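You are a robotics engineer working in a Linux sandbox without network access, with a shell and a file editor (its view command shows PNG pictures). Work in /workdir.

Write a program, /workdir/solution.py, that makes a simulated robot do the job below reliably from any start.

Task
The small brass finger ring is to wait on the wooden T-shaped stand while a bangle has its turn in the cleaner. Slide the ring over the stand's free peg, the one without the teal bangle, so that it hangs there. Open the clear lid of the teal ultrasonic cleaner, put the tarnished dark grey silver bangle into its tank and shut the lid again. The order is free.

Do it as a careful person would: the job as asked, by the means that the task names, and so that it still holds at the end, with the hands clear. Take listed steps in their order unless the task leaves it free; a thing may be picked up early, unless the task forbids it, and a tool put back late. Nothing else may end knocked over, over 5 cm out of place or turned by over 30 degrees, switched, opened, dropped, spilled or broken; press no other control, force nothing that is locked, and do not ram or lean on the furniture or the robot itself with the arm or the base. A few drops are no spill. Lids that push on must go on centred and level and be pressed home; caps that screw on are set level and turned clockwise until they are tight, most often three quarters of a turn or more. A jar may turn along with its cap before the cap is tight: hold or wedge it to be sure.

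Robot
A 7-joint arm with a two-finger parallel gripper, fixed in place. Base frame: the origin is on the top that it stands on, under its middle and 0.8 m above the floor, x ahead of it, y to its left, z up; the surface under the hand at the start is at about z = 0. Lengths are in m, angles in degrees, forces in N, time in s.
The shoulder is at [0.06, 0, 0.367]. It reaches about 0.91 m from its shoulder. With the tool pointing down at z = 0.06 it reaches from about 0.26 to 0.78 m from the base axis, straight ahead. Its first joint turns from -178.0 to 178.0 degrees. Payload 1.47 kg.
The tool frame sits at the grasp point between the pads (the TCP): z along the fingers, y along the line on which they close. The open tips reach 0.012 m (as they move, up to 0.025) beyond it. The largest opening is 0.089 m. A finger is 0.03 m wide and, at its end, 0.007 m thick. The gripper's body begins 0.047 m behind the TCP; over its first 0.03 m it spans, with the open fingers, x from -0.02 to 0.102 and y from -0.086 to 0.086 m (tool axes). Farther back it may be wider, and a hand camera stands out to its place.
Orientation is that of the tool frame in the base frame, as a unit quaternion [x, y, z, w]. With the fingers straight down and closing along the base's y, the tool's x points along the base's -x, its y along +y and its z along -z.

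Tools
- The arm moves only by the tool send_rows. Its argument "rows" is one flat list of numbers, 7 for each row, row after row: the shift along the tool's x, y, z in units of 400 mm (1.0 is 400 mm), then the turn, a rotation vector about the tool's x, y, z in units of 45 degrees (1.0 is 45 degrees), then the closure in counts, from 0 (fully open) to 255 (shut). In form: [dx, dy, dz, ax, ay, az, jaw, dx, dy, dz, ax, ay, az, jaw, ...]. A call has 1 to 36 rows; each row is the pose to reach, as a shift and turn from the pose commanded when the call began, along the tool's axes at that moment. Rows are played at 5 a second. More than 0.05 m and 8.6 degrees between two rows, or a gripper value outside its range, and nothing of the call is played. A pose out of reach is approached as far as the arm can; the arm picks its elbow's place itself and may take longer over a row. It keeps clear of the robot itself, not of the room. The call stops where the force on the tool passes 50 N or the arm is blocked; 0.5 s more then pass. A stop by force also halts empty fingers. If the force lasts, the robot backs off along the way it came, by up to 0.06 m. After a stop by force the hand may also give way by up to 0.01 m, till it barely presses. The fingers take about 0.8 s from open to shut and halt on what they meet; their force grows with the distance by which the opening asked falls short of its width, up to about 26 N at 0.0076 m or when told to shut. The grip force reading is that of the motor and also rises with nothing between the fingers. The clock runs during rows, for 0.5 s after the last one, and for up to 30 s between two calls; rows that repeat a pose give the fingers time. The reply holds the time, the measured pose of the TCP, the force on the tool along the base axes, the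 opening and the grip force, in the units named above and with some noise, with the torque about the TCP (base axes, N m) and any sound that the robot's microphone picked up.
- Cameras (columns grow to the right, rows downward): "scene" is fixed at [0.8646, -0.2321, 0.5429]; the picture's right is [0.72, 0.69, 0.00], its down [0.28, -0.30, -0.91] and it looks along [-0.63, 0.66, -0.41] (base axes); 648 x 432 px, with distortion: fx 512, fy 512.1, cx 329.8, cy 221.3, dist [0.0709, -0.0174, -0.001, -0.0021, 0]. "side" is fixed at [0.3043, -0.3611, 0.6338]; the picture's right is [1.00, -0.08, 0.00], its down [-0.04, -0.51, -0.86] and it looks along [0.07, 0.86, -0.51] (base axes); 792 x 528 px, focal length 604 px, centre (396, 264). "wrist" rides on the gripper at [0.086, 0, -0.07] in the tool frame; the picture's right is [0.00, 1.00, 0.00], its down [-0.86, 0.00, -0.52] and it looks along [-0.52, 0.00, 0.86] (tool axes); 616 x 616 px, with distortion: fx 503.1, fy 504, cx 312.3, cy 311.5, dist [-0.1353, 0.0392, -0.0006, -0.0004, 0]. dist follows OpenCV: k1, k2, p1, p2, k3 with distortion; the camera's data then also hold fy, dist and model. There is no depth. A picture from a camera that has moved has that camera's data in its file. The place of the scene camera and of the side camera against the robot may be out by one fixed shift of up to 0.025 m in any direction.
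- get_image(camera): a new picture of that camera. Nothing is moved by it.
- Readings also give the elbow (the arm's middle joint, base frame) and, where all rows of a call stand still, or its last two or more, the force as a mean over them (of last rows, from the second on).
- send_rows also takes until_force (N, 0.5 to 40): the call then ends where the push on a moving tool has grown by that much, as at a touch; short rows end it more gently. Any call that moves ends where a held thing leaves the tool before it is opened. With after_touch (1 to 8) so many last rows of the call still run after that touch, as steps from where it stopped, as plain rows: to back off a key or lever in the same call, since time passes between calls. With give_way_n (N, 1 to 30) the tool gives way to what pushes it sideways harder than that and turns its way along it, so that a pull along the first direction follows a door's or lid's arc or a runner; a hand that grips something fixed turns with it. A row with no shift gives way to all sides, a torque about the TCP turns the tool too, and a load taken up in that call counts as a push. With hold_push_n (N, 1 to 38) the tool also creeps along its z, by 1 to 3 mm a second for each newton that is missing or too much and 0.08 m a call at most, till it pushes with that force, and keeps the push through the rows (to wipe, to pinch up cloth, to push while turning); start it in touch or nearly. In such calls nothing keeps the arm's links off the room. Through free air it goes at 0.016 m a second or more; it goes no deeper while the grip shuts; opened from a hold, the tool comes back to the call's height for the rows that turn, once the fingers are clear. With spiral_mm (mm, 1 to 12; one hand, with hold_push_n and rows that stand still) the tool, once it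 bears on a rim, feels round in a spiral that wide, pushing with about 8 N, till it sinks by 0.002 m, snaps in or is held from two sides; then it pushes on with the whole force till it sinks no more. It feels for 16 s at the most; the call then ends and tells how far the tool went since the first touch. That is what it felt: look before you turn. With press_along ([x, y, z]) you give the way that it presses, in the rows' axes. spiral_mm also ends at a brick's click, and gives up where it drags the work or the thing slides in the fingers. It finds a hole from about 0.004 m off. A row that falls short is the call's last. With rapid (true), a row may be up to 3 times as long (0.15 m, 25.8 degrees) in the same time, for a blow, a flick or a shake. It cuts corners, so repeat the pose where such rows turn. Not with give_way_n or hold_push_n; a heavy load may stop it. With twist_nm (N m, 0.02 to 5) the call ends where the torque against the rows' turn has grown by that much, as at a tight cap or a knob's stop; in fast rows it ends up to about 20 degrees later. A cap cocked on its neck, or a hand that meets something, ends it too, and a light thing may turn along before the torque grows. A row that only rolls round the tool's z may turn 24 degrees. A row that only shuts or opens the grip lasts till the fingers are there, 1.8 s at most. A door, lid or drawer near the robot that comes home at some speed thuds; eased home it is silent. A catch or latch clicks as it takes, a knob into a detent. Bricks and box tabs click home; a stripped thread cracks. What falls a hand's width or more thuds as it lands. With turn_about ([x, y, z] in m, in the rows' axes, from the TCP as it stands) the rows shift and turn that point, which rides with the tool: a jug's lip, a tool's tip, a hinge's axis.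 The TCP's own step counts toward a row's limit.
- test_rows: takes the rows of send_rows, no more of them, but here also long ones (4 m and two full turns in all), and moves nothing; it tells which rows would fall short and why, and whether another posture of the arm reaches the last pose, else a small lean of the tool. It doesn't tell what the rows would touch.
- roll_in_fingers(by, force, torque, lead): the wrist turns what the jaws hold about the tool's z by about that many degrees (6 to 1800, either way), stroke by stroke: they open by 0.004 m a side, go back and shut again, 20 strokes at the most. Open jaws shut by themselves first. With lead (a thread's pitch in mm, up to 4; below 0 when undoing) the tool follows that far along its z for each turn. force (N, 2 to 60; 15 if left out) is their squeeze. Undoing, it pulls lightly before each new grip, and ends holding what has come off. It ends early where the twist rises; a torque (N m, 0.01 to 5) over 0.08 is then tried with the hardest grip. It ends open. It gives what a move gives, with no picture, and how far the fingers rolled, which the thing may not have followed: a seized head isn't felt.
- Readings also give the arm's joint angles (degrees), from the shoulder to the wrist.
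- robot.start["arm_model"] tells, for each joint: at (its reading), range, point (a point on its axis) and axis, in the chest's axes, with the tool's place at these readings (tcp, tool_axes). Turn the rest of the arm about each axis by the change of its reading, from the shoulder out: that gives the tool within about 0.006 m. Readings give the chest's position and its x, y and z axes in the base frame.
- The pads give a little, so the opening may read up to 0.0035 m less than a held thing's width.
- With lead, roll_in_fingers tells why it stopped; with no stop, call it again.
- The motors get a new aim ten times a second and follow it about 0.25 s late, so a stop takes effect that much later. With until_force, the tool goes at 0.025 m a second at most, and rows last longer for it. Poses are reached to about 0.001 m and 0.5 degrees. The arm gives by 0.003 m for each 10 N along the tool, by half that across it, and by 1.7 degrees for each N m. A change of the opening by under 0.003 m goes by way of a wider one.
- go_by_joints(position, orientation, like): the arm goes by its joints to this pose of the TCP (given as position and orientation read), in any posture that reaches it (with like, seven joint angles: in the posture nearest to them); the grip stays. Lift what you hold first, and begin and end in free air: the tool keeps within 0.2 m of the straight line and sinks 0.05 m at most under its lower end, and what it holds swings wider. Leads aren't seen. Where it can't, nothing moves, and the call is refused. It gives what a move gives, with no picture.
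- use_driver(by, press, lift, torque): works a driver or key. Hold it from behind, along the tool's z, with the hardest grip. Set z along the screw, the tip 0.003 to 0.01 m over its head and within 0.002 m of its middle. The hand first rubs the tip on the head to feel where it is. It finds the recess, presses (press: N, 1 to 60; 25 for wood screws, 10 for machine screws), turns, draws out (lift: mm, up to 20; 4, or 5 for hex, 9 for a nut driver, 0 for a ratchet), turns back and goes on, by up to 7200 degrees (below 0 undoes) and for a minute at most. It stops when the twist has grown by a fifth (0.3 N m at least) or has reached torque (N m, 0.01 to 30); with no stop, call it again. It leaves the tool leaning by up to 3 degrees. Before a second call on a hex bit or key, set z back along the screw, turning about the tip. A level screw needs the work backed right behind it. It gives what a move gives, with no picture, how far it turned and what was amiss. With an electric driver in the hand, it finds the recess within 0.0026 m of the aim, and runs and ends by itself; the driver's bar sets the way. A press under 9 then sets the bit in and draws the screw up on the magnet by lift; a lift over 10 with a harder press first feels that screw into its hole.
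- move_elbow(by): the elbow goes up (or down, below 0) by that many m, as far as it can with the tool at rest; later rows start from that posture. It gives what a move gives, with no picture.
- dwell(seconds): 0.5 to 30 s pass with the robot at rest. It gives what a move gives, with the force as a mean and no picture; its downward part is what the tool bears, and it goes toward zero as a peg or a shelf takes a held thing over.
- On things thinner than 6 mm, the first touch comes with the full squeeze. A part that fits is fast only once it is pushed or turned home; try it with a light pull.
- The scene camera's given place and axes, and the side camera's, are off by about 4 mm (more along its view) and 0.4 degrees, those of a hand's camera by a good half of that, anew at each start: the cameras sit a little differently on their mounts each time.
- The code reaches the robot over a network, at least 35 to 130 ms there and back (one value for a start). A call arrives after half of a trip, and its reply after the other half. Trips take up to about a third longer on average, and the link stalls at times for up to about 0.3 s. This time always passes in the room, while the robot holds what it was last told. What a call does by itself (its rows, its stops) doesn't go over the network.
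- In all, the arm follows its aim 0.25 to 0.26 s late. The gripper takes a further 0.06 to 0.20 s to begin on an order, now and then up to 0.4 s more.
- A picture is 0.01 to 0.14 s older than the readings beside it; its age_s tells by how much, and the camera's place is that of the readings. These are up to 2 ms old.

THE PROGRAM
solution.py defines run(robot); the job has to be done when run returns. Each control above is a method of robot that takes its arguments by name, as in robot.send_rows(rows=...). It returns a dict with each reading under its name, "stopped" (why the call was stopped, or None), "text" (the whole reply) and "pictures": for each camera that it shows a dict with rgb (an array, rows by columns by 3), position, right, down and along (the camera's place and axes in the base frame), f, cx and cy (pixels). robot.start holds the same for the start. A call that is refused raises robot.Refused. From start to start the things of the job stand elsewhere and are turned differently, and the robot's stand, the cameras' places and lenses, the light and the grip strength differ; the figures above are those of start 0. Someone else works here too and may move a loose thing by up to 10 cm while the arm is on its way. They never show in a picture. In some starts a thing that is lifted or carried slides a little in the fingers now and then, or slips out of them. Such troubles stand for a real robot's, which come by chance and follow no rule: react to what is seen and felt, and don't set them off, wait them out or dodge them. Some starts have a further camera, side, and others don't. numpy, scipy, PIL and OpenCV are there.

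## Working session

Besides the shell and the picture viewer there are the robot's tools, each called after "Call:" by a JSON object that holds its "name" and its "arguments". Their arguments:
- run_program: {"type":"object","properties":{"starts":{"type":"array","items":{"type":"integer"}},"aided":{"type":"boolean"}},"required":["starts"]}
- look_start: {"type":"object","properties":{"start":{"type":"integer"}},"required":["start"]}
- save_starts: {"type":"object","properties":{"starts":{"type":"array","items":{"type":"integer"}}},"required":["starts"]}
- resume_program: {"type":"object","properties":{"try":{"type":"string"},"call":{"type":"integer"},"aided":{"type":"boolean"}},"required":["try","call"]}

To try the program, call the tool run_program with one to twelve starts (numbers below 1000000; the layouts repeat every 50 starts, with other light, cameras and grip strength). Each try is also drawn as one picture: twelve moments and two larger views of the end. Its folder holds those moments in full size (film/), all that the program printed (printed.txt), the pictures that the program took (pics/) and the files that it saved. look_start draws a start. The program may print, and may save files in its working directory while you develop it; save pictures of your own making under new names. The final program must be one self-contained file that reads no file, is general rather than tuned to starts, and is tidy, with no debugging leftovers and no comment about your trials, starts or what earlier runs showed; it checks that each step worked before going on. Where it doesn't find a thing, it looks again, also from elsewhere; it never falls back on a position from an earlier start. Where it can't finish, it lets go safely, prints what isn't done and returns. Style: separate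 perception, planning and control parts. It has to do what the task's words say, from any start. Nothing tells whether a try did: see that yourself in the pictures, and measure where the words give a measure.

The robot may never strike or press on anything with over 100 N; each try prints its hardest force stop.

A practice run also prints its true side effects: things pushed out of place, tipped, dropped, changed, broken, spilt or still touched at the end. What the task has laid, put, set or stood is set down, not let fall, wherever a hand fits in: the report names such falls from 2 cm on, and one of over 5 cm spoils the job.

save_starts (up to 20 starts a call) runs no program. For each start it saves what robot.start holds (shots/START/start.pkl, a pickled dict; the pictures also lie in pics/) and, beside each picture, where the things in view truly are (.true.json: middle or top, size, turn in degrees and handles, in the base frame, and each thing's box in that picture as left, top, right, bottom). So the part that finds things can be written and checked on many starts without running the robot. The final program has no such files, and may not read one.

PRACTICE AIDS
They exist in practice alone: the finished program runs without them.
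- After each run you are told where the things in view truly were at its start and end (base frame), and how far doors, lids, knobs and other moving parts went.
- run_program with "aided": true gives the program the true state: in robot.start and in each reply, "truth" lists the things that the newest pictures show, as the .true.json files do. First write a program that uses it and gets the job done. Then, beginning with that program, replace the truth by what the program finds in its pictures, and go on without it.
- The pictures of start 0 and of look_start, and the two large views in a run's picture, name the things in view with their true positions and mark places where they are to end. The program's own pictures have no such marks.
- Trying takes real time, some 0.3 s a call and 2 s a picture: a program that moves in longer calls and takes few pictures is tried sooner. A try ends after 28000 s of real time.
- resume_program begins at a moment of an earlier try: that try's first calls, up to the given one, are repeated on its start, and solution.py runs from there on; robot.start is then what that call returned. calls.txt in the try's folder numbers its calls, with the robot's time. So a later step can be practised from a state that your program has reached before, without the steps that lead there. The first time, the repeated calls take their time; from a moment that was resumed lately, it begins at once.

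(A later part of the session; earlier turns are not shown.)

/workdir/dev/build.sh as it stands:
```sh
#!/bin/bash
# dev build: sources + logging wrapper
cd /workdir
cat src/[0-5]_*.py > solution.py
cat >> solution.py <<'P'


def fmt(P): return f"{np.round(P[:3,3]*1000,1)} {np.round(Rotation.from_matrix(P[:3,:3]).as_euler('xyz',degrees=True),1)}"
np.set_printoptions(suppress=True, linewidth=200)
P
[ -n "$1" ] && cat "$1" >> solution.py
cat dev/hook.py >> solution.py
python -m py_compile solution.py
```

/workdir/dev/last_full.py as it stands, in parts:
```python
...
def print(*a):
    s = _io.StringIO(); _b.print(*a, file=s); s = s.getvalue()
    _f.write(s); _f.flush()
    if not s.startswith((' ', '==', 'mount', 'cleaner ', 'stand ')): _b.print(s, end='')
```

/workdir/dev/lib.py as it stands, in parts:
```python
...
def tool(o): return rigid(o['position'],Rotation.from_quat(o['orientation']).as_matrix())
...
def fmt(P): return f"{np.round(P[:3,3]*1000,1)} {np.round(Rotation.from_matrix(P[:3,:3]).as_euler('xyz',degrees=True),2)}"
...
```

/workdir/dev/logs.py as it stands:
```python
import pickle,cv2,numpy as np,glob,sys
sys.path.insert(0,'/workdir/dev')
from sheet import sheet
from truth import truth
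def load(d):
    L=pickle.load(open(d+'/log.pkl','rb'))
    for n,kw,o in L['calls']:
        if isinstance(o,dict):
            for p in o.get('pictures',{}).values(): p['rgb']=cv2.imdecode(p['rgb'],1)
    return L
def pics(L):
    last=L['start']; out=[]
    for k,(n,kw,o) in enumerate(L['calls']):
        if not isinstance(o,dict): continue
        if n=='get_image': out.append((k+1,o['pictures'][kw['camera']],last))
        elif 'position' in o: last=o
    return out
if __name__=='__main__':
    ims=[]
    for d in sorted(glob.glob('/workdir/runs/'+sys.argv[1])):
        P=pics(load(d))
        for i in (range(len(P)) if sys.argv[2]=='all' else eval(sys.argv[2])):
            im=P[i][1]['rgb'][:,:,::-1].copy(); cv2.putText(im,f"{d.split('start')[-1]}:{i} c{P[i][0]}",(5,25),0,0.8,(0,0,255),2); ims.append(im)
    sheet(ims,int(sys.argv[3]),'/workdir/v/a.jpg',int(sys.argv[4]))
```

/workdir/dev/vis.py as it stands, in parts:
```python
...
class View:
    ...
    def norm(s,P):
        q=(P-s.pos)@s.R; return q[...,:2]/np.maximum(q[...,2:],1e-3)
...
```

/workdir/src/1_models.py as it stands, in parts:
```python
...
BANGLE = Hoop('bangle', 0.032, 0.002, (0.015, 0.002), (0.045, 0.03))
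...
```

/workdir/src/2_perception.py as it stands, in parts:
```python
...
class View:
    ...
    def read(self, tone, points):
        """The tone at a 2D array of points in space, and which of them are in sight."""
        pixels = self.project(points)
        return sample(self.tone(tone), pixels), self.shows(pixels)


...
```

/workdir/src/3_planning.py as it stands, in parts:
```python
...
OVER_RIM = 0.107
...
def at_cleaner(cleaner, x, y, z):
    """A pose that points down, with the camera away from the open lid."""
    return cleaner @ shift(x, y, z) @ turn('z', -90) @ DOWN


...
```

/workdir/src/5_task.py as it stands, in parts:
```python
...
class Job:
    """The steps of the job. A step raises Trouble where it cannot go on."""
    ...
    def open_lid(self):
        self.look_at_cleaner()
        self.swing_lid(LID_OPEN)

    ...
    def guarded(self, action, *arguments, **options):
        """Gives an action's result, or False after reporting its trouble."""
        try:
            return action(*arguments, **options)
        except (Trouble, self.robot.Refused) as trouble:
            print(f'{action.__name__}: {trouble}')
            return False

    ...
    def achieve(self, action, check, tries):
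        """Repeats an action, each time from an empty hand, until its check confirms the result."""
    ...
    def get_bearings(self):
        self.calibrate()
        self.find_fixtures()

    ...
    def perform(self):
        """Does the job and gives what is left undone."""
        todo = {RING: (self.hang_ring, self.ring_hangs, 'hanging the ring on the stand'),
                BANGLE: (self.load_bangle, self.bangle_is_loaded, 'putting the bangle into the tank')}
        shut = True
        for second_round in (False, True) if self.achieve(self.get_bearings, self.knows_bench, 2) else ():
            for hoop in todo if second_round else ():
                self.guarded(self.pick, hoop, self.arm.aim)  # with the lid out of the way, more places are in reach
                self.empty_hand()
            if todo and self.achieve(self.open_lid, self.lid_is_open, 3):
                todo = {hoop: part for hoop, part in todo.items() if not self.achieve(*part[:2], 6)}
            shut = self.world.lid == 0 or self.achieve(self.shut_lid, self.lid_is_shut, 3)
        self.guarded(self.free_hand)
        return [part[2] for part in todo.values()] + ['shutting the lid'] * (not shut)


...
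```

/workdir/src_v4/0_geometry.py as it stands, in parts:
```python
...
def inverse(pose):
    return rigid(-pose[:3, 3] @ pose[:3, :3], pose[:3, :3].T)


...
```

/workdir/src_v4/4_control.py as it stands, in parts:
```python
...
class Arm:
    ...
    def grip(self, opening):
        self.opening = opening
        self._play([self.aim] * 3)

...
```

Call:
{"name": "run_program", "arguments": {"starts": [14,3,8,11,12,13]}}

```text
start 14: the program ran to its end; ended at 293 s after 158 calls; force stops 0; side effects: none; picture: runs/033_start14/film.png
truly, at the start (base frame, m): grimy brass ring middle [0.537, 0.02, 0.002], turned 158.0 degrees; right peg of the stand top [0.497, 0.43, 0.215], turned 0.0 degrees; cleaner's lid middle [0.61, 0.358, 0.095], turned to -0.0 degrees (shut 0.0, open 100.0); grimy silver bangle middle [0.603, -0.032, 0.002], turned -154.0 degrees; cleaner's tank top [0.61, 0.36, 0.035], turned 0.0 degrees; enamelled bangle middle [0.393, 0.444, 0.191], turned 0.0 degrees; engraved barrel bead middle [0.186, 0.339, 0.005], turned 99.0 degrees; zigzag tube bead middle [0.181, 0.316, 0.005], turned 60.0 degrees; zigzag tube bead middle [0.183, 0.325, 0.004], turned 71.0 degrees; engraved barrel bead middle [0.214, 0.356, 0.006], turned -65.0 degrees; zigzag tube bead middle [0.195, 0.313, 0.005], turned 80.0 degrees; zigzag tube bead middle [0.195, 0.322, 0.004], turned -173.0 degrees; zigzag tube bead middle [0.186, 0.308, 0.004], turned 105.0 degrees; twisted glass bead middle [0.148, 0.299, 0.005], turned 162.0 degrees; striped glass pendant middle [0.139, 0.322, 0.004], turned 8.0 degrees; large crystal bead middle [0.12, 0.33, 0.005], turned 140.0 degrees
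truly, at the end (base frame, m): grimy brass ring middle [0.487, 0.417, 0.208], turned 163.0 degrees; right peg of the stand top [0.487, 0.42, 0.215], turned -9.0 degrees; cleaner's lid middle [0.61, 0.433, 0.161], turned to 97.7 degrees (shut 0.0, open 100.0); grimy silver bangle middle [0.603, -0.032, 0.002], turned -154.0 degrees; enamelled bangle middle [0.386, 0.45, 0.191], turned -17.0 degrees; display stand middle [0.435, 0.438, 0.114], turned -9.0 degrees; small glass bead middle [0.366, 0.332, 0.002], turned -21.0 degrees; small glass bead middle [0.356, 0.353, 0.002], turned -83.0 degrees; jump ring middle [0.345, 0.33, 0.0], turned 137.0 degrees; cleaner's time key middle [0.57, 0.28, 0.035], slid to -0.0 (shut 0.0, open 0.002); beaded ball middle [0.304, 0.26, 0.011], turned 32.0 degrees; small wooden bead middle [0.345, 0.392, 0.002], turned -152.0 degrees; ear wire middle [0.309, 0.326, 0.001], turned 0.0 degrees; small wooden bead middle [0.306, 0.359, 0.002], turned 0.0 degrees; coconut disc bead middle [0.302, 0.354, 0.002], turned 0.0 degrees; ear wire middle [0.339, 0.407, 0.001], turned -129.0 degrees
truly, parts that move: cleaner's lid turns from 0 (shut) to 100 (open) degrees: -0 at the start, -0 to 97.7 on the way, 97.7 at the end; threaded glass bead turns from -152 (shut) to 168 (open) degrees: -0 at the start, -0 to -0 on the way, -0 at the end; threaded crystal bead turns from -205 (shut) to 115 (open) degrees: -0 at the start, -0 to -0 on the way, -0 at the end; earring hook turns from -100 (shut) to 100 (open) degrees: -0 at the start, -0 to -0 on the way, -0 at the end; cleaner's time key slides from 0 (shut) to 2 (open) mm: -0 at the start, -0 to -0 on the way, -0 at the end; cleaner's start key slides from 0 (shut) to 2 (open) mm: -0 at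 the start, -0 to -0 on the way, -0 at the end; UV lamp's start key slides from 0 (shut) to 2 (open) mm: -0 at the start, -0 to -0 on the way, -0 at the end; UV lamp's drawer slides from 0 (shut) to 85 (open) mm: 0 at the start, 0 to 0 on the way, 0 at the end
let go at [-110.     0.9  140.6] [179.9  -0.2 -90.3]
check_hold: the ring slipped out of the fingers
result True

start 3: the program ran to its end; ended at 401 s after 208 calls; force stops 0; side effects: none; picture: runs/033_start3/film.png
truly, at the start (base frame, m): grimy brass ring middle [0.575, 0.049, 0.002], turned 104.0 degrees; right peg of the stand top [0.397, 0.43, 0.215], turned 0.0 degrees; cleaner's lid middle [0.51, 0.358, 0.095], turned to -0.0 degrees (shut 0.0, open 100.0); grimy silver bangle middle [0.502, -0.023, 0.002], turned -99.0 degrees; cleaner's tank top [0.51, 0.36, 0.035], turned 0.0 degrees; enamelled bangle middle [0.293, 0.444, 0.191], turned 0.0 degrees; display stand middle [0.343, 0.44, 0.114], turned 0.0 degrees; amber resin bead middle [0.194, 0.436, 0.012], turned 0.0 degrees; whole cowrie shell middle [0.209, 0.403, 0.005], turned -89.0 degrees; ground-open cowrie shell middle [0.202, 0.383, 0.006], turned -30.0 degrees; ground-open cowrie shell middle [0.191, 0.404, 0.005], turned -96.0 degrees; pliers handle middle [0.166, 0.447, 0.01], turned to -0.0 degrees (shut 0.0, open 26.0); spiral bead middle [0.161, 0.394, 0.006], turned -3.0 degrees; spiral bead earring middle [0.149, 0.392, 0.006], turned 0.0 degrees; head pin middle [0.181, 0.391, 0.001], turned 0.0 degrees; small wooden bead middle [0.194, 0.354, 0.003], turned -8.0 degrees
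truly, at the end (base frame, m): grimy brass ring middle [0.397, 0.428, 0.208], turned 179.0 degrees; right peg of the stand top [0.397, 0.43, 0.215], turned 0.0 degrees; cleaner's lid middle [0.51, 0.433, 0.161], turned to 97.8 degrees (shut 0.0, open 100.0); grimy silver bangle middle [0.502, -0.023, 0.002], turned -99.0 degrees; enamelled bangle middle [0.293, 0.444, 0.191], turned 0.0 degrees; display stand middle [0.343, 0.44, 0.114], turned 0.0 degrees; cleaner's time key middle [0.47, 0.28, 0.035], slid to -0.0 (shut 0.0, open 0.002); small glass bead middle [0.266, 0.332, 0.002], turned -21.0 degrees; small glass bead middle [0.256, 0.353, 0.002], turned -83.0 degrees; ear wire middle [0.245, 0.304, 0.001], turned -127.0 degrees; jump ring middle [0.245, 0.33, 0.0], turned 137.0 degrees; ultrasonic cleaner middle [0.51, 0.341, 0.046], turned 0.0 degrees; small wooden bead middle [0.245, 0.392, 0.002], turned -152.0 degrees; beaded ball middle [0.204, 0.26, 0.011], turned 32.0 degrees; ear wire middle [0.209, 0.326, 0.001], turned 0.0 degrees; earring hook middle [0.206, 0.307, 0.002], turned to -0.0 degrees (shut -100.0, open 100.0)
truly, parts that move: cleaner's lid turns from 0 (shut) to 100 (open) degrees: -0 at the start, -0 to 97.8 on the way, 97.8 at the end; pliers handle turns from 0 (shut) to 26 (open) degrees: -0 at the start, -0 to -0 on the way, -0 at the end; cleaner's time key slides from 0 (shut) to 2 (open) mm: -0 at the start, -0 to -0 on the way, -0 at the end; cleaner's start key slides from 0 (shut) to 2 (open) mm: -0 at the start, -0 to -0 on the way, -0 at the end; UV lamp's start key slides from 0 (shut) to 2 (open) mm: -0 at the start, -0 to -0 on the way, -0 at the end; UV lamp's drawer slides from 0 (shut) to 85 (open) mm: 0 at the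 start, 0 to 0 on the way, 0 at the end; earring hook turns from -100 (shut) to 100 (open) degrees: -0 at the start, -0 to -0 on the way, -0 at the end; polisher's switch turns from -10 (shut) to 10 (open) degrees: -10 at the start, -10 to -10 on the way, -10 at the end
let go at [-103.7   -7.9  140.1] [-180.    -0.2  -90. ]
check_hold: the ring slipped out of the fingers
hang_ring: there is no clear way to where the hand has to go
hang_ring: there is no clear way to where the hand has to go
result True

start 8: the program ran to its end; ended at 318 s after 166 calls; force stops 0; side effects: none; picture: runs/033_start8/film.png
truly, at the start (base frame, m): grimy brass ring middle [0.439, 0.167, 0.002], turned 11.0 degrees; right peg of the stand top [0.397, 0.43, 0.215], turned 0.0 degrees; cleaner's lid middle [0.51, 0.358, 0.095], turned to -0.0 degrees (shut 0.0, open 100.0); grimy silver bangle middle [0.589, 0.096, 0.002], turned 92.0 degrees; cleaner's tank top [0.51, 0.36, 0.035], turned 0.0 degrees; enamelled bangle middle [0.293, 0.444, 0.191], turned 0.0 degrees; abalone shell middle [0.104, 0.457, 0.008], turned 0.0 degrees; engraved barrel bead middle [0.114, 0.356, 0.006], turned -65.0 degrees; spiral bead earring middle [0.149, 0.392, 0.006], turned 0.0 degrees; wire hoop middle [0.072, 0.412, 0.004], turned 62.0 degrees; brooch needle middle [0.12, 0.383, 0.002], turned to -0.0 degrees (shut 0.0, open 120.0); wire hoop middle [0.073, 0.413, 0.003], turned 80.0 degrees; brooch needle middle [0.13, 0.408, 0.002], turned to -0.0 degrees (shut 0.0, open 120.0); spiral bead middle [0.161, 0.394, 0.006], turned -3.0 degrees; wire hoop middle [0.072, 0.411, 0.002], turned 65.0 degrees; pliers handle middle [0.166, 0.447, 0.01], turned to -0.0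 degrees (shut 0.0, open 26.0)
truly, at the end (base frame, m): grimy brass ring middle [0.397, 0.43, 0.208], turned 9.0 degrees; right peg of the stand top [0.397, 0.43, 0.215], turned 0.0 degrees; cleaner's lid middle [0.51, 0.432, 0.161], turned to 97.5 degrees (shut 0.0, open 100.0); grimy silver bangle middle [0.589, 0.096, 0.002], turned 92.0 degrees; cleaner's tank top [0.51, 0.36, 0.035], turned 0.0 degrees; enamelled bangle middle [0.293, 0.444, 0.191], turned 0.0 degrees; display stand middle [0.343, 0.44, 0.114], turned 0.0 degrees; cleaner's time key middle [0.47, 0.28, 0.035], slid to -0.0 (shut 0.0, open 0.002); small glass bead middle [0.266, 0.332, 0.002], turned -21.0 degrees; small glass bead middle [0.256, 0.353, 0.002], turned -83.0 degrees; jump ring middle [0.245, 0.33, 0.0], turned 137.0 degrees; ultrasonic cleaner middle [0.51, 0.341, 0.046], turned 0.0 degrees; small wooden bead middle [0.245, 0.392, 0.002], turned -152.0 degrees; beaded ball middle [0.204, 0.26, 0.011], turned 32.0 degrees; ear wire middle [0.209, 0.326, 0.001], turned 0.0 degrees; earring hook middle [0.206, 0.307, 0.002], turned to -0.0 degrees (shut -100.0, open 100.0)
truly, parts that move: cleaner's lid turns from 0 (shut) to 100 (open) degrees: -0 at the start, -0 to 97.5 on the way, 97.5 at the end; brooch needle turns from 0 (shut) to 120 (open) degrees: -0 at the start, -0 to -0 on the way, -0 at the end; brooch needle turns from 0 (shut) to 120 (open) degrees: -0 at the start, -0 to -0 on the way, -0 at the end; pliers handle turns from 0 (shut) to 26 (open) degrees: -0 at the start, -0 to -0 on the way, -0 at the end; cleaner's time key slides from 0 (shut) to 2 (open) mm: -0 at the start, -0 to -0 on the way, -0 at the end; cleaner's start key slides from 0 (shut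) to 2 (open) mm: -0 at the start, -0 to -0 on the way, -0 at the end; earring hook turns from -100 (shut) to 100 (open) degrees: -0 at the start, -0 to -0 on the way, -0 at the end; UV lamp's start key slides from 0 (shut) to 2 (open) mm: -0 at the start, -0 to -0 on the way, -0 at the end
let go at [-99.7 -21.6 141.2] [180.    0.  -89.9]
check_hold: the ring slipped out of the fingers
result True

start 11: the program ran to its end; ended at 271 s after 156 calls; force stops 0; side effects: none; picture: runs/033_start11/film.png
truly, at the start (base frame, m): grimy brass ring middle [0.604, 0.231, 0.002], turned -176.0 degrees; right peg of the stand top [0.497, 0.43, 0.215], turned 0.0 degrees; cleaner's lid middle [0.61, 0.358, 0.095], turned to -0.0 degrees (shut 0.0, open 100.0); grimy silver bangle middle [0.452, 0.26, 0.002], turned 110.0 degrees; enamelled bangle middle [0.393, 0.444, 0.191], turned 0.0 degrees
truly, at the end (base frame, m): grimy brass ring middle [0.497, 0.429, 0.208], turned 177.0 degrees; right peg of the stand top [0.498, 0.43, 0.215], turned 0.0 degrees; cleaner's lid middle [0.61, 0.433, 0.161], turned to 98.1 degrees (shut 0.0, open 100.0); grimy silver bangle middle [0.452, 0.26, 0.002], turned 110.0 degrees; enamelled bangle middle [0.393, 0.444, 0.191], turned 0.0 degrees; display stand middle [0.443, 0.44, 0.114], turned 0.0 degrees; cleaner's time key middle [0.57, 0.28, 0.035], slid to -0.0 (shut 0.0, open 0.002); small glass bead middle [0.366, 0.332, 0.002], turned -21.0 degrees; small glass bead middle [0.356, 0.353, 0.002], turned -83.0 degrees; ear wire middle [0.345, 0.304, 0.001], turned -127.0 degrees; jump ring middle [0.345, 0.33, 0.0], turned 137.0 degrees; ultrasonic cleaner middle [0.61, 0.341, 0.046],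 turned 0.0 degrees; small wooden bead middle [0.345, 0.392, 0.002], turned -152.0 degrees; beaded ball middle [0.304, 0.26, 0.011], turned 32.0 degrees; ear wire middle [0.309, 0.326, 0.001], turned 0.0 degrees; earring hook middle [0.306, 0.307, 0.002], turned to -0.0 degrees (shut -100.0, open 100.0)
truly, parts that move: cleaner's lid turns from 0 (shut) to 100 (open) degrees: -0 at the start, -0 to 98.1 on the way, 98.1 at the end; pliers handle turns from 0 (shut) to 26 (open) degrees: -0 at the start, -0 to -0 on the way, -0 at the end; threaded glass bead turns from -152 (shut) to 168 (open) degrees: -0 at the start, -0 to -0 on the way, -0 at the end; earring hook turns from -100 (shut) to 100 (open) degrees: -0 at the start, -0 to -0 on the way, -0 at the end; cleaner's time key slides from 0 (shut) to 2 (open) mm: -0 at the start, -0 to -0 on the way, -0 at the end; cleaner's start key slides from 0 (shut) to 2 (open) mm: -0 at the start, -0 to -0 on the way, -0 at the end; UV lamp's start key slides from 0 (shut) to 2 (open) mm: -0 at the start, -0 to -0 on the way, -0 at the end; UV lamp's drawer slides from 0 (shut) to 85 (open) mm: 0 at the start, 0 to 0 on the way, 0 at the end
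let go at [-91.3 -22.5 140.2] [180.    0.  -89.5]
check_hold: the ring slipped out of the fingers
hang_ring: the hand met something above the ring
result True

start 12: the program ran to its end; ended at 122 s after 64 calls; force stops 0; side effects: none; picture: runs/033_start12/film.png
truly, at the start (base frame, m): grimy brass ring middle [0.732, 0.125, 0.002], turned 126.0 degrees; right peg of the stand top [0.497, 0.43, 0.215], turned 0.0 degrees; cleaner's lid middle [0.61, 0.358, 0.095], turned to -0.0 degrees (shut 0.0, open 100.0); grimy silver bangle middle [0.531, 0.099, 0.002], turned 77.0 degrees; cleaner's tank top [0.61, 0.36, 0.035], turned 0.0 degrees; findings dish middle [0.39, 0.16, 0.014], turned 0.0 degrees; ear wire middle [0.461, 0.125, 0.001], turned 64.0 degrees; small wooden bead middle [0.319, 0.152, 0.002], turned -113.0 degrees; small glass bead middle [0.336, 0.166, 0.002], turned 168.0 degrees; ear wire middle [0.291, 0.147, 0.001], turned 98.0 degrees; small wooden bead middle [0.317, 0.167, 0.002], turned 80.0 degrees; silver thread spool middle [0.259, 0.187, 0.012], turned -178.0 degrees
truly, at the end (base frame, m): grimy brass ring middle [0.726, 0.126, 0.002], turned 122.0 degrees; right peg of the stand top [0.497, 0.43, 0.215], turned 0.0 degrees; cleaner's lid middle [0.61, 0.433, 0.161], turned to 98.2 degrees (shut 0.0, open 100.0); grimy silver bangle middle [0.531, 0.099, 0.002], turned 77.0 degrees; cleaner's tank top [0.61, 0.36, 0.035], turned 0.0 degrees; resin bezel pendant middle [0.76, 0.163, 0.002], turned 0.0 degrees; resin bezel pendant middle [0.805, 0.163, 0.002], turned 0.0 degrees; wire offcut middle [0.869, 0.139, 0.001], turned 0.0 degrees; cleaner's start key middle [0.65, 0.28, 0.035],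 slid to -0.0 (shut 0.0, open 0.002); rouge bar middle [0.93, 0.17, 0.01], turned 20.0 degrees; cleaner's time key middle [0.57, 0.28, 0.035], slid to -0.0 (shut 0.0, open 0.002); UV lamp's drawer middle [0.825, 0.355, 0.018], slid to 0.0 (shut 0.0, open 0.085); ultrasonic cleaner middle [0.61, 0.341, 0.046], turned 0.0 degrees; UV lamp's start key middle [0.865, 0.35, 0.073], slid to -0.0 (shut 0.0, open 0.002); UV lamp middle [0.825, 0.38, 0.036], turned 0.0 degrees; polisher's switch middle [0.963, 0.316, 0.024], turned to -10.0 degrees (shut -10.0, open 10.0)
truly, parts that move: cleaner's lid turns from 0 (shut) to 100 (open) degrees: -0 at the start, -0 to 98.2 on the way, 98.2 at the end; cleaner's time key slides from 0 (shut) to 2 (open) mm: -0 at the start, -0 to -0 on the way, -0 at the end; earring hook turns from -100 (shut) to 100 (open) degrees: -0 at the start, -0 to -0 on the way, -0 at the end; cleaner's start key slides from 0 (shut) to 2 (open) mm: -0 at the start, -0 to -0 on the way, -0 at the end; UV lamp's start key slides from 0 (shut) to 2 (open) mm: -0 at the start, -0 to -0 on the way, -0 at the end; UV lamp's drawer slides from 0 (shut) to 85 (open) mm: 0 at the start, 0 to 0 on the way, 0 at the end; polisher's switch turns from -10 (shut) to 10 (open) degrees: -10 at the start, -10 to -10 on the way, -10 at the end
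solution.py", line 1672, in run
    job.take_ring_deeply()
    ~~~~~~~~~~~~~~~~~~~~^^
  File "solution.py", line 1538, in take_ring_deeply
    self.pick(RING, before)
    ~~~~~~~~~^^^^^^^^^^^^^^
  File "solution.py", line 1455, in pick
    self.grasp(hoop, place, grasp)
    ~~~~~~~~~~^^^^^^^^^^^^^^^^^^^^
  File "solution.py", line 1379, in grasp
    arm.move(drawn_back(pose, grasp.width, CARRY_HEIGHT), step=0.01)
    ~~~~~~~~^^^^^^^^^^^^^^^^^^^^^^^^^^^^^^^^^^^^^^^^^^^^^^^^^^^^^^^^
  File "solution.py", line 1166, in move
    raise Trouble(stopped or 'the arm fell short of its aim')
<run_path>.Trouble: stopped in row 5: the held thing left the tool; the commanded pose is now the measured one

start 13: the program ran to its end; ended at 230 s after 129 calls; force stops 0; side effects: none; picture: runs/033_start13/film.png
truly, at the start (base frame, m): grimy brass ring middle [0.578, 0.102, 0.002], turned -11.0 degrees; right peg of the stand top [0.397, 0.43, 0.215], turned 0.0 degrees; cleaner's lid middle [0.51, 0.358, 0.095], turned to -0.0 degrees (shut 0.0, open 100.0); grimy silver bangle middle [0.498, 0.145, 0.002], turned -174.0 degrees; cleaner's tank top [0.51, 0.36, 0.035], turned 0.0 degrees; enamelled bangle middle [0.293, 0.444, 0.191], turned 0.0 degrees; cleaner's time key middle [0.47, 0.28, 0.035], slid to -0.0 (shut 0.0, open 0.002); display stand middle [0.343, 0.44, 0.114], turned 0.0 degrees; ultrasonic cleaner middle [0.51, 0.341, 0.046], turned 0.0 degrees; cleaner's start key middle [0.55, 0.28, 0.035], slid to -0.0 (shut 0.0, open 0.002)
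truly, at the end (base frame, m): grimy brass ring middle [0.398, 0.427, 0.208], turned -3.0 degrees; right peg of the stand top [0.397, 0.43, 0.215], turned 0.0 degrees; cleaner's lid middle [0.509, 0.433, 0.161], turned to 98.4 degrees (shut 0.0, open 100.0); grimy silver bangle middle [0.498, 0.145, 0.002], turned -174.0 degrees; enamelled bangle middle [0.293, 0.444, 0.191], turned 0.0 degrees; display stand middle [0.343, 0.44, 0.114], turned 0.0 degrees; cleaner's time key middle [0.47, 0.28, 0.035], slid to -0.0 (shut 0.0, open 0.002); small glass bead middle [0.266, 0.332, 0.002], turned -21.0 degrees; small glass bead middle [0.256, 0.353, 0.002], turned -83.0 degrees; ear wire middle [0.245, 0.304, 0.001], turned -127.0 degrees; jump ring middle [0.245, 0.33, 0.0], turned 137.0 degrees; ultrasonic cleaner middle [0.509, 0.341, 0.046], turned 0.0 degrees; small wooden bead middle [0.245, 0.392, 0.002], turned -152.0 degrees; beaded ball middle [0.204, 0.26, 0.011], turned 32.0 degrees; ear wire middle [0.209, 0.326, 0.001], turned 0.0 degrees; earring hook middle [0.206, 0.307, 0.002], turned to -0.0 degrees (shut -100.0, open 100.0)
truly, parts that move: cleaner's lid turns from 0 (shut) to 100 (open) degrees: -0 at the start, -0 to 98.4 on the way, 98.4 at the end; cleaner's time key slides from 0 (shut) to 2 (open) mm: -0 at the start, -0 to -0 on the way, -0 at the end; cleaner's start key slides from 0 (shut) to 2 (open) mm: -0 at the start, -0 to -0 on the way, -0 at the end; earring hook turns from -100 (shut) to 100 (open) degrees: -0 at the start, -0 to -0 on the way, -0 at the end; UV lamp's start key slides from 0 (shut) to 2 (open) mm: -0 at the start, -0 to -0 on the way, -0 at the end; UV lamp's drawer slides from 0 (shut) to 85 (open) mm: 0 at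 the start, 0 to 0 on the way, 0 at the end; polisher's switch turns from -10 (shut) to 10 (open) degrees: -10 at the start, -10 to -10 on the way, -10 at the end
let go at [-83.3 -20.6 142.2] [-179.8   -0.1  -90.2]
check_hold: the ring slipped out of the fingers
result True
```

```bash
cd /workdir && for s in 14 11 3; do echo "--- $s"; sed -n '/let go/,$p' runs/033_start$s/dev.txt | grep -vE "strength 0\.|trim|teal|hanging" | cut -c1-135 | head -42; done
```

```text
--- 14
let go at [-110.     0.9  140.6] [179.9  -0.2 -90.3]
check_hold: the ring slipped out of the fingers
== hang_ring
    travel [447.2 311.3 260.7] [-175.1  -70.2   85.8] [  15.   11.    1.  136.   91.   65. -142.] legs 6
  stand [431.2 439.2   1.5] [ 0.   1.7 -8.5] support 0.92 462
    travel [524.2 334.6 193.6] [179.9 -31.  129.3] [  22.   34.    4.   95.   32.   63. -122.] legs 2
    ring [0.5003 0.3601 0.002 ] strength 1.57 support 1.00 96 [0.126 0.065] mismatch 0.10
    ring [0.5003 0.3601 0.0172] strength 1.50 support 0.53 96 [0.121 0.062] mismatch 0.10
    travel [490.6 278.1 180.5] [180.    4.  -95.7] [ 32.  18.  -1. 120.   5.  39. 124.] legs 6
    ring [0.5003 0.3602 0.002 ] strength 1.53 support 1.00 96 [0.126 0.065] mismatch 0.10
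    ring [0.5003 0.3601 0.0172] strength 1.50 support 0.53 96 [0.121 0.062] mismatch 0.10
    ring [0.5021 0.3596 0.002 ] strength 1.54 support 0.81 96 [0.112 0.05 ] mismatch 0.27
    ring [0.5011 0.3488 0.0171] strength 1.37 support 0.58 96 [0.111 0.051] mismatch 0.27
    reach None cost inf
    reach ('[491.2 359.2  28.9] [-151.5   31.6 -100.4]', array([-0.032, -0.021,  0.   ])) cost 2.14
    travel [387.3 290.2 169.6] [-151.5   31.6 -100.4] [  23.    6.   17.  143. -154.   11.  -61.] legs 4
    drag touch [ 0.2 -0.2 -1.1]
    travel [491.9 313.2 195.6] [179.9 -31.  129.7] [  22.   27.    3.  105.   33.   61. -125.] legs 4
    ring [0.4685 0.3399 0.002 ] strength 1.44 support 0.96 96 [0.122 0.064] mismatch 0.08
    travel [459.5 257.8 180.5] [180.    4.  -95.2] [ 32.  12.  -0. 129.   5.  37. 123.] legs 5
    ring [0.4685 0.3399 0.002 ] strength 1.48 support 0.96 96 [0.122 0.064] mismatch 0.08
    ring [0.4703 0.3387 0.002 ] strength 1.39 support 0.79 96 [0.113 0.043] mismatch 0.35
    reach (225, 0, 0.0325, 0.024, True) cost 1.81
    travel [460.7 332.1 164.6] [-180.   -0. -135.] [ 82.  31. -46. 115.  31.  47. 153.] legs 1
    ring [0.4695 0.339  0.002 ] strength 1.73 support 0.88 96 [0.138 0.053] mismatch 0.29
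    ring [0.4694 0.3392 0.002 ] strength 1.81 support 0.83 96 [0.134 0.054] mismatch 0.26
    touch [ 0.2 -0.9  0.1] growth 0.0004
    gripped 0.0235 9.8 [-0.6  0.1 -0.4]
      low 0.035 0 (0.1, 0.9) 3 room 0.014 doubt 0
    rim touch [-1.   0.9 -0.1] 0.0235 9.4
    straight 0.013811397017086892
    held ring [-1.   0.7 11.4] [ 0. -0.  0.] support 0.57 77 gap 0.0233
  stand [431.7 439.1   1.8] [ 0.1  1.6 -8.8] tip [483.3 392.9 218.3] support 0.91 811
    held ring [-2.4  0.3 12.3] [-0.8 -1.5  0. ] support 0.58 77 gap 0.0233
  ring on peg [  1.1 -14.6  -2.5] support 0.96 379
    travel [418.9 309.2 261.6] [-175.3  -70.    76.8] [  20.    2.    0.  146.  104.   58. -146.] legs 3
  stand [431.3 440.    1.5] [ 0.1  1.7 -8.4] support 0.87 455
result True
--- 11
let go at [-91.3 -22.5 140.2] [180.    0.  -89.5]
check_hold: the ring slipped out of the fingers
== hang_ring
    travel [447.  310.6 261.5] [-175.6  -70.1   86.2] [  15.   11.    1.  136.   91.   65. -142.] legs 5
  stand [439.5 441.3   1.7] [0.2 1.5 0.2] support 0.91 459
    travel [485.1 377.6 272.4] [-180.   -13.1  126.3] [ 36.  21.   2.  99.  14.  60. -97.] legs 2
    ring [0.4604 0.3344 0.002 ] strength 1.27 support 0.99 96 [0.112 0.055] mismatch 0.21
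    travel [456.6 250.4 181.6] [-180.     3.9  -95.1] [ 32.  11.  -0. 130.   5.  36. 122.] legs 4
    ring [0.4604 0.3344 0.002 ] strength 1.28 support 0.99 96 [0.112 0.055] mismatch 0.21
    ring [0.4612 0.3332 0.002 ] strength 1.15 support 0.86 96 [0.116 0.053] mismatch 0.21
    reach (270, 0, 0.0325, 0.024, True) cost 0.55
    travel [460.4 334.4 164.6] [180.   0. -90.] [ 41.  23.  -1. 116.   1.  41. 129.] legs 1
    ring [0.4611 0.3339 0.002 ] strength 1.76 support 0.80 96 [0.14  0.066] mismatch 0.24
hang_ring: the hand met something above the ring
    travel [447.  310.5 261.2] [-175.5  -70.1   86. ] [  15.   11.    1.  136.   91.   65. -142.] legs 5
  stand [439.9 441.9   2. ] [0.3 1.4 0.2] support 0.92 458
    travel [446.9 310.7 261.3] [-175.8  -70.2   86.2] [  15.   11.    1.  136.   91.   65. -143.] legs 1
  stand [440.  441.9   2.1] [0.3 1.4 0.2] support 0.90 458
    travel [479.4 305.8 197.3] [-180.   -31.1  129.9] [  22.   25.    3.  109.   34.   60. -126.] legs 1
    ring [0.4604 0.334  0.002 ] strength 1.45 support 0.97 96 [0.123 0.064] mismatch 0.08
    travel [456.6 249.9 181.6] [-180.     3.9  -95.2] [ 32.  11.  -0. 130.   5.  36. 122.] legs 5
    ring [0.4604 0.334  0.002 ] strength 1.47 support 0.97 96 [0.123 0.064] mismatch 0.08
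    ring [0.4612 0.3337 0.002 ] strength 1.39 support 0.89 96 [0.119 0.056] mismatch 0.17
    reach (300, 0, 0.0325, 0.024, True) cost 0.86
    travel [457.4 339.2 164.6] [-180.    0.  -60.] [ 42.  23.  -1. 116.   1.  41. 100.] legs 1
    ring [0.4615 0.3339 0.002 ] strength 1.82 support 0.78 96 [0.136 0.068] mismatch 0.19
    ring [0.4612 0.3341 0.002 ] strength 1.87 support 0.82 96 [0.14  0.069] mismatch 0.23
    touch [ 0.1 -0.4  0.1] growth 0.0004
    gripped 0.0235 12.6 [ 0.1 -0.2 -0.3]
      low 0.035 0 (0.1, 0.9) 2 room 0.013 doubt 0
    rim touch [-0.2 -1.6 -0.2] 0.0235 12.4
    straight 0.021469792890413147
    held ring [ 1.5 -0.4 11.7] [-0.3 -1.8  0. ] support 0.62 77 gap 0.0238
  stand [439.9 442.    1.8] [0.2 1.5 0.2] tip [497.6 404.1 218.3] support 0.87 816
    held ring [ 1.2 -0.1 11.9] [ 0.1 -1.  -0. ] support 0.79 77 gap 0.0238
  ring on peg [ -0.5 -14.4  -4.3] support 0.90 391
    travel [447.  311.3 261.3] [-175.7  -70.1   86.1] [  15.   11.    1.  136.   91.   65. -142.] legs 4
  stand [439.6 441.6   1.8] [0.2 1.5 0.1] support 0.90 460
result True
--- 3
let go at [-103.7   -7.9  140.1] [-180.    -0.2  -90. ]
check_hold: the ring slipped out of the fingers
== hang_ring
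    travel [346.9 310.7 261.6] [-175.4  -70.2   85.9] [  22.   -4.   -0.  154.   98.   63. -147.] legs 5
  stand [339.8 442.2   2.6] [0.4 1.5 0.2] support 0.95 460
    travel [430.2 327.  194.8] [179.9 -31.1 135.3] [  27.   21.    3.  115.   35.   58. -128.] legs 2
    ring [0.3967 0.3514 0.002 ] strength 1.61 support 0.95 96 [0.126 0.067] mismatch 0.08
    travel [399.3 267.6 181.1] [179.8   3.9 -88.8] [ 37.   6.  -0. 138.   6.  35. 121.] legs 5
    ring [0.3967 0.3514 0.002 ] strength 1.59 support 0.94 96 [0.126 0.067] mismatch 0.08
    ring [0.3978 0.3497 0.002 ] strength 1.51 support 0.77 96 [0.114 0.054] mismatch 0.21
    reach (15, 58, 0.0325, 0.024, False) cost 7.86
hang_ring: there is no clear way to where the hand has to go
    travel [346.7 310.5 261.6] [-175.6  -70.3   86.1] [  22.   -4.   -0.  154.   98.   63. -147.] legs 5
  stand [339.2 441.6   2.2] [0.2 1.6 0.1] support 0.94 459
    travel [346.6 310.6 261.6] [-175.4  -70.2   85.8] [  22.   -5.   -0.  154.   98.   62. -146.] legs 1
  stand [339.1 441.6   2.2] [0.2 1.6 0.2] support 0.95 458
    travel [420.7 327.4 196.8] [179.9 -31.1 136.1] [  28.   20.    3.  116.   35.   58. -128.] legs 2
    ring [0.3966 0.3514 0.002 ] strength 1.54 support 0.95 96 [0.122 0.066] mismatch 0.06
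    travel [399.2 267.5 181.1] [179.8   3.9 -88.8] [ 37.   5.  -0. 138.   6.  35. 121.] legs 5
    ring [0.3966 0.3514 0.002 ] strength 1.56 support 0.95 96 [0.122 0.066] mismatch 0.06
    ring [0.3981 0.3505 0.002 ] strength 1.56 support 0.74 96 [0.111 0.054] mismatch 0.22
    reach (15, 58, 0.0325, 0.024, False) cost 8.79
hang_ring: there is no clear way to where the hand has to go
    travel [346.8 310.6 261.6] [-175.3  -70.2   85.8] [  22.   -4.   -0.  154.   98.   62. -146.] legs 5
  stand [339.7 442.2   2.4] [0.3 1.5 0.2] support 0.92 457
    travel [346.9 310.7 261.6] [-175.6  -70.3   86. ] [  22.   -4.   -0.  154.   98.   63. -147.] legs 1
  stand [339.7 442.2   2.5] [0.3 1.5 0.1] support 0.92 459
    travel [420.6 327.3 196.8] [179.9 -31.1 136.1] [  28.   20.    3.  116.   35.   58. -128.] legs 2
    ring [0.3967 0.3512 0.002 ] strength 1.53 support 0.97 96 [0.123 0.068] mismatch 0.04
    travel [399.2 267.3 181.1] [179.8   3.9 -88.9] [ 37.   5.  -0. 138.   6.  35. 121.] legs 5
    ring [0.3967 0.3512 0.002 ] strength 1.56 support 0.96 96 [0.123 0.068] mismatch 0.04
    ring [0.3979 0.3502 0.002 ] strength 1.51 support 0.79 96 [0.114 0.055] mismatch 0.20
    reach None cost inf
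    reach ('[384.3 355.   25.9] [-143.4    9.7  -79.1]', array([-0.032, -0.021,  0.   ])) cost 0.77
    travel [285.  311.5 166.2] [-143.4    9.7  -79.1] [  56.   -3.    0.  156. -106.   20. -120.] legs 5
    drag touch [0.5 0.1 0.1]
    travel [389.6 306.4 196.8] [179.9 -31.1 137.2] [  29.   14.    2.  124.   36.   57. -131.] legs 3
    ring [0.3719 0.3316 0.002 ] strength 1.55 support 0.96 96 [0.123 0.064] mismatch 0.08
    travel [375.3 247.7 181.1] [179.8   3.9 -88.3] [ 37.   0.  -0. 144.   6.  33. 120.] legs 5
    ring [0.3719 0.3316 0.002 ] strength 1.57 support 0.96 96 [0.123 0.064] mismatch 0.08
    ring [0.3737 0.3301 0.002 ] strength 1.54 support 0.76 96 [0.113 0.054] mismatch 0.21
    reach (195, 0, 0.0325, 0.024, True) cost 1.64
```

```bash
cd /workdir/dev && python - <<'E'
from lib import *
L=load('/workdir/runs/033_start11')
for k,(n,kw,o) in enumerate(L['calls']):
    if isinstance(o,dict) and o.get('stopped') and kw.get('until_force')==5:
        for j in range(k-4,k+2):
            n,kw,o=L['calls'][j]
            if 'position' in o: print(j+1,n,kw.get('until_force'),len(kw.get('rows',[]))//7,fmt(tool(o)),o['wrist_force'],o['torque'],o['stopped'])
        print(L['calls'][k][2]['text'])
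import glob
for d in sorted(glob.glob('/workdir/runs/0[23]*')):
    try: t=open(d+'/dev.txt').read()
    except: continue
    if 'met something' in t: print(d,t.count('met something'))
E
```

```text
88 send_rows None 3 [460.5 334.7 164.5] [-180.    0.  -90.] [-0.4, 0.3, -0.2] [0.01, -0.02, -0.02] None
89 send_rows 5 23 [460.5 335.1  75.2] [-180.    0.  -90.] [0.0, 0.1, 0.1] [-0.03, 0.02, 0.0] None
90 dwell None 0 [460.5 335.1  75.3] [-180.    0.  -90.] [-0.5, 0.4, 0.5] [0.01, 0.03, -0.02] None
92 send_rows 5 11 [460.7 333.5  50.6] [-179.76    0.08  -90.  ] [-0.4, -0.8, -0.4] [-0.01, -0.05, 0.0] stopped in row 9: the force on the tool changed by as much as was asked; the commanded pose now lies on the row's line, as far along as the tool got
93 send_rows None 8 [461.3 334.7 164.7] [179.76  -0.24 -90.  ] [0.3, -0.6, -0.1] [0.01, 0.01, -0.01] None
time: 166.9
position: [0.4607, 0.3335, 0.0506]
orientation: [-0.707, 0.707, -0.001, 0.002]
wrist_force: [-0.4, -0.8, -0.4]
torque: [-0.01, -0.05, 0.0]
finger_gap: 0.0319
grip_force: 0.0
joint angles: [41.0, 37.6, -1.2, 115.5, 1.2, 26.6, 129.0]
elbow: [0.2292, 0.1446, 0.5656]
joints allow a turn about the tool's z of: [80.0, -350.0]
chest position: [0.0, 0.0, 0.367]
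chest axes: [[1.0, 0.0, 0.0], [0.0, 1.0, 0.0], [0.0, 0.0, 1.0]]
stopped in row 9: the force on the tool changed by as much as was asked; the commanded pose now lies on the row's line, as far along as the tool got
/workdir/runs/033_start11 1
```

```bash
cd /workdir && sed -i 's/self.achieve(\*part\[:2\], 6)/self.achieve(*part[:2], 8)/' src/5_task.py && cat > dev/x_bdrop.py <<'E'


_POS = eval(open('/workdir/dev/startpos.txt').read())
_SCN = eval(open('/workdir/dev/scn.txt').read())
def run(robot):
    n = min(_POS, key=lambda k: np.linalg.norm(np.subtract(_POS[k], robot.start['position'])))
    x, y = _SCN[n]
    job = Job(robot); job.get_bearings(); job.open_lid()
    arm, w = job.arm, job.world
    before = at_cleaner(w.cleaner, 0, -0.145, OVER_RIM)
    while not job.held:
        job.guarded(job.pick, BANGLE, before); job.guarded(job.check_hold)
        if job.held: job.guarded(job.bring, before); job.guarded(job.check_hold)
    hold = inverse(job.held[1].hold)
    job.guarded(arm.move, at_cleaner(w.cleaner, 0, -0.12, OVER_RIM) @ hold, at_cleaner(w.cleaner, x / 1000, y / 1000, OVER_RIM) @ hold, step=0.03)
    arm.grip(0.076)
    print('let go at', fmt(inverse(w.cleaner) @ arm.pose))
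    job.guarded(job.check_hold)
    print('result', job.guarded(job.bangle_is_loaded) or job.achieve(job.load_bangle, job.bangle_is_loaded, 3))
E
echo "{14:(0,-118),3:(0,-100),8:(0,-82),11:(0,-68),16:(0,-55),13:(0,-42)}" > dev/scn.txt; dev/build.sh dev/x_bdrop.py
```

```text
(no output)
```

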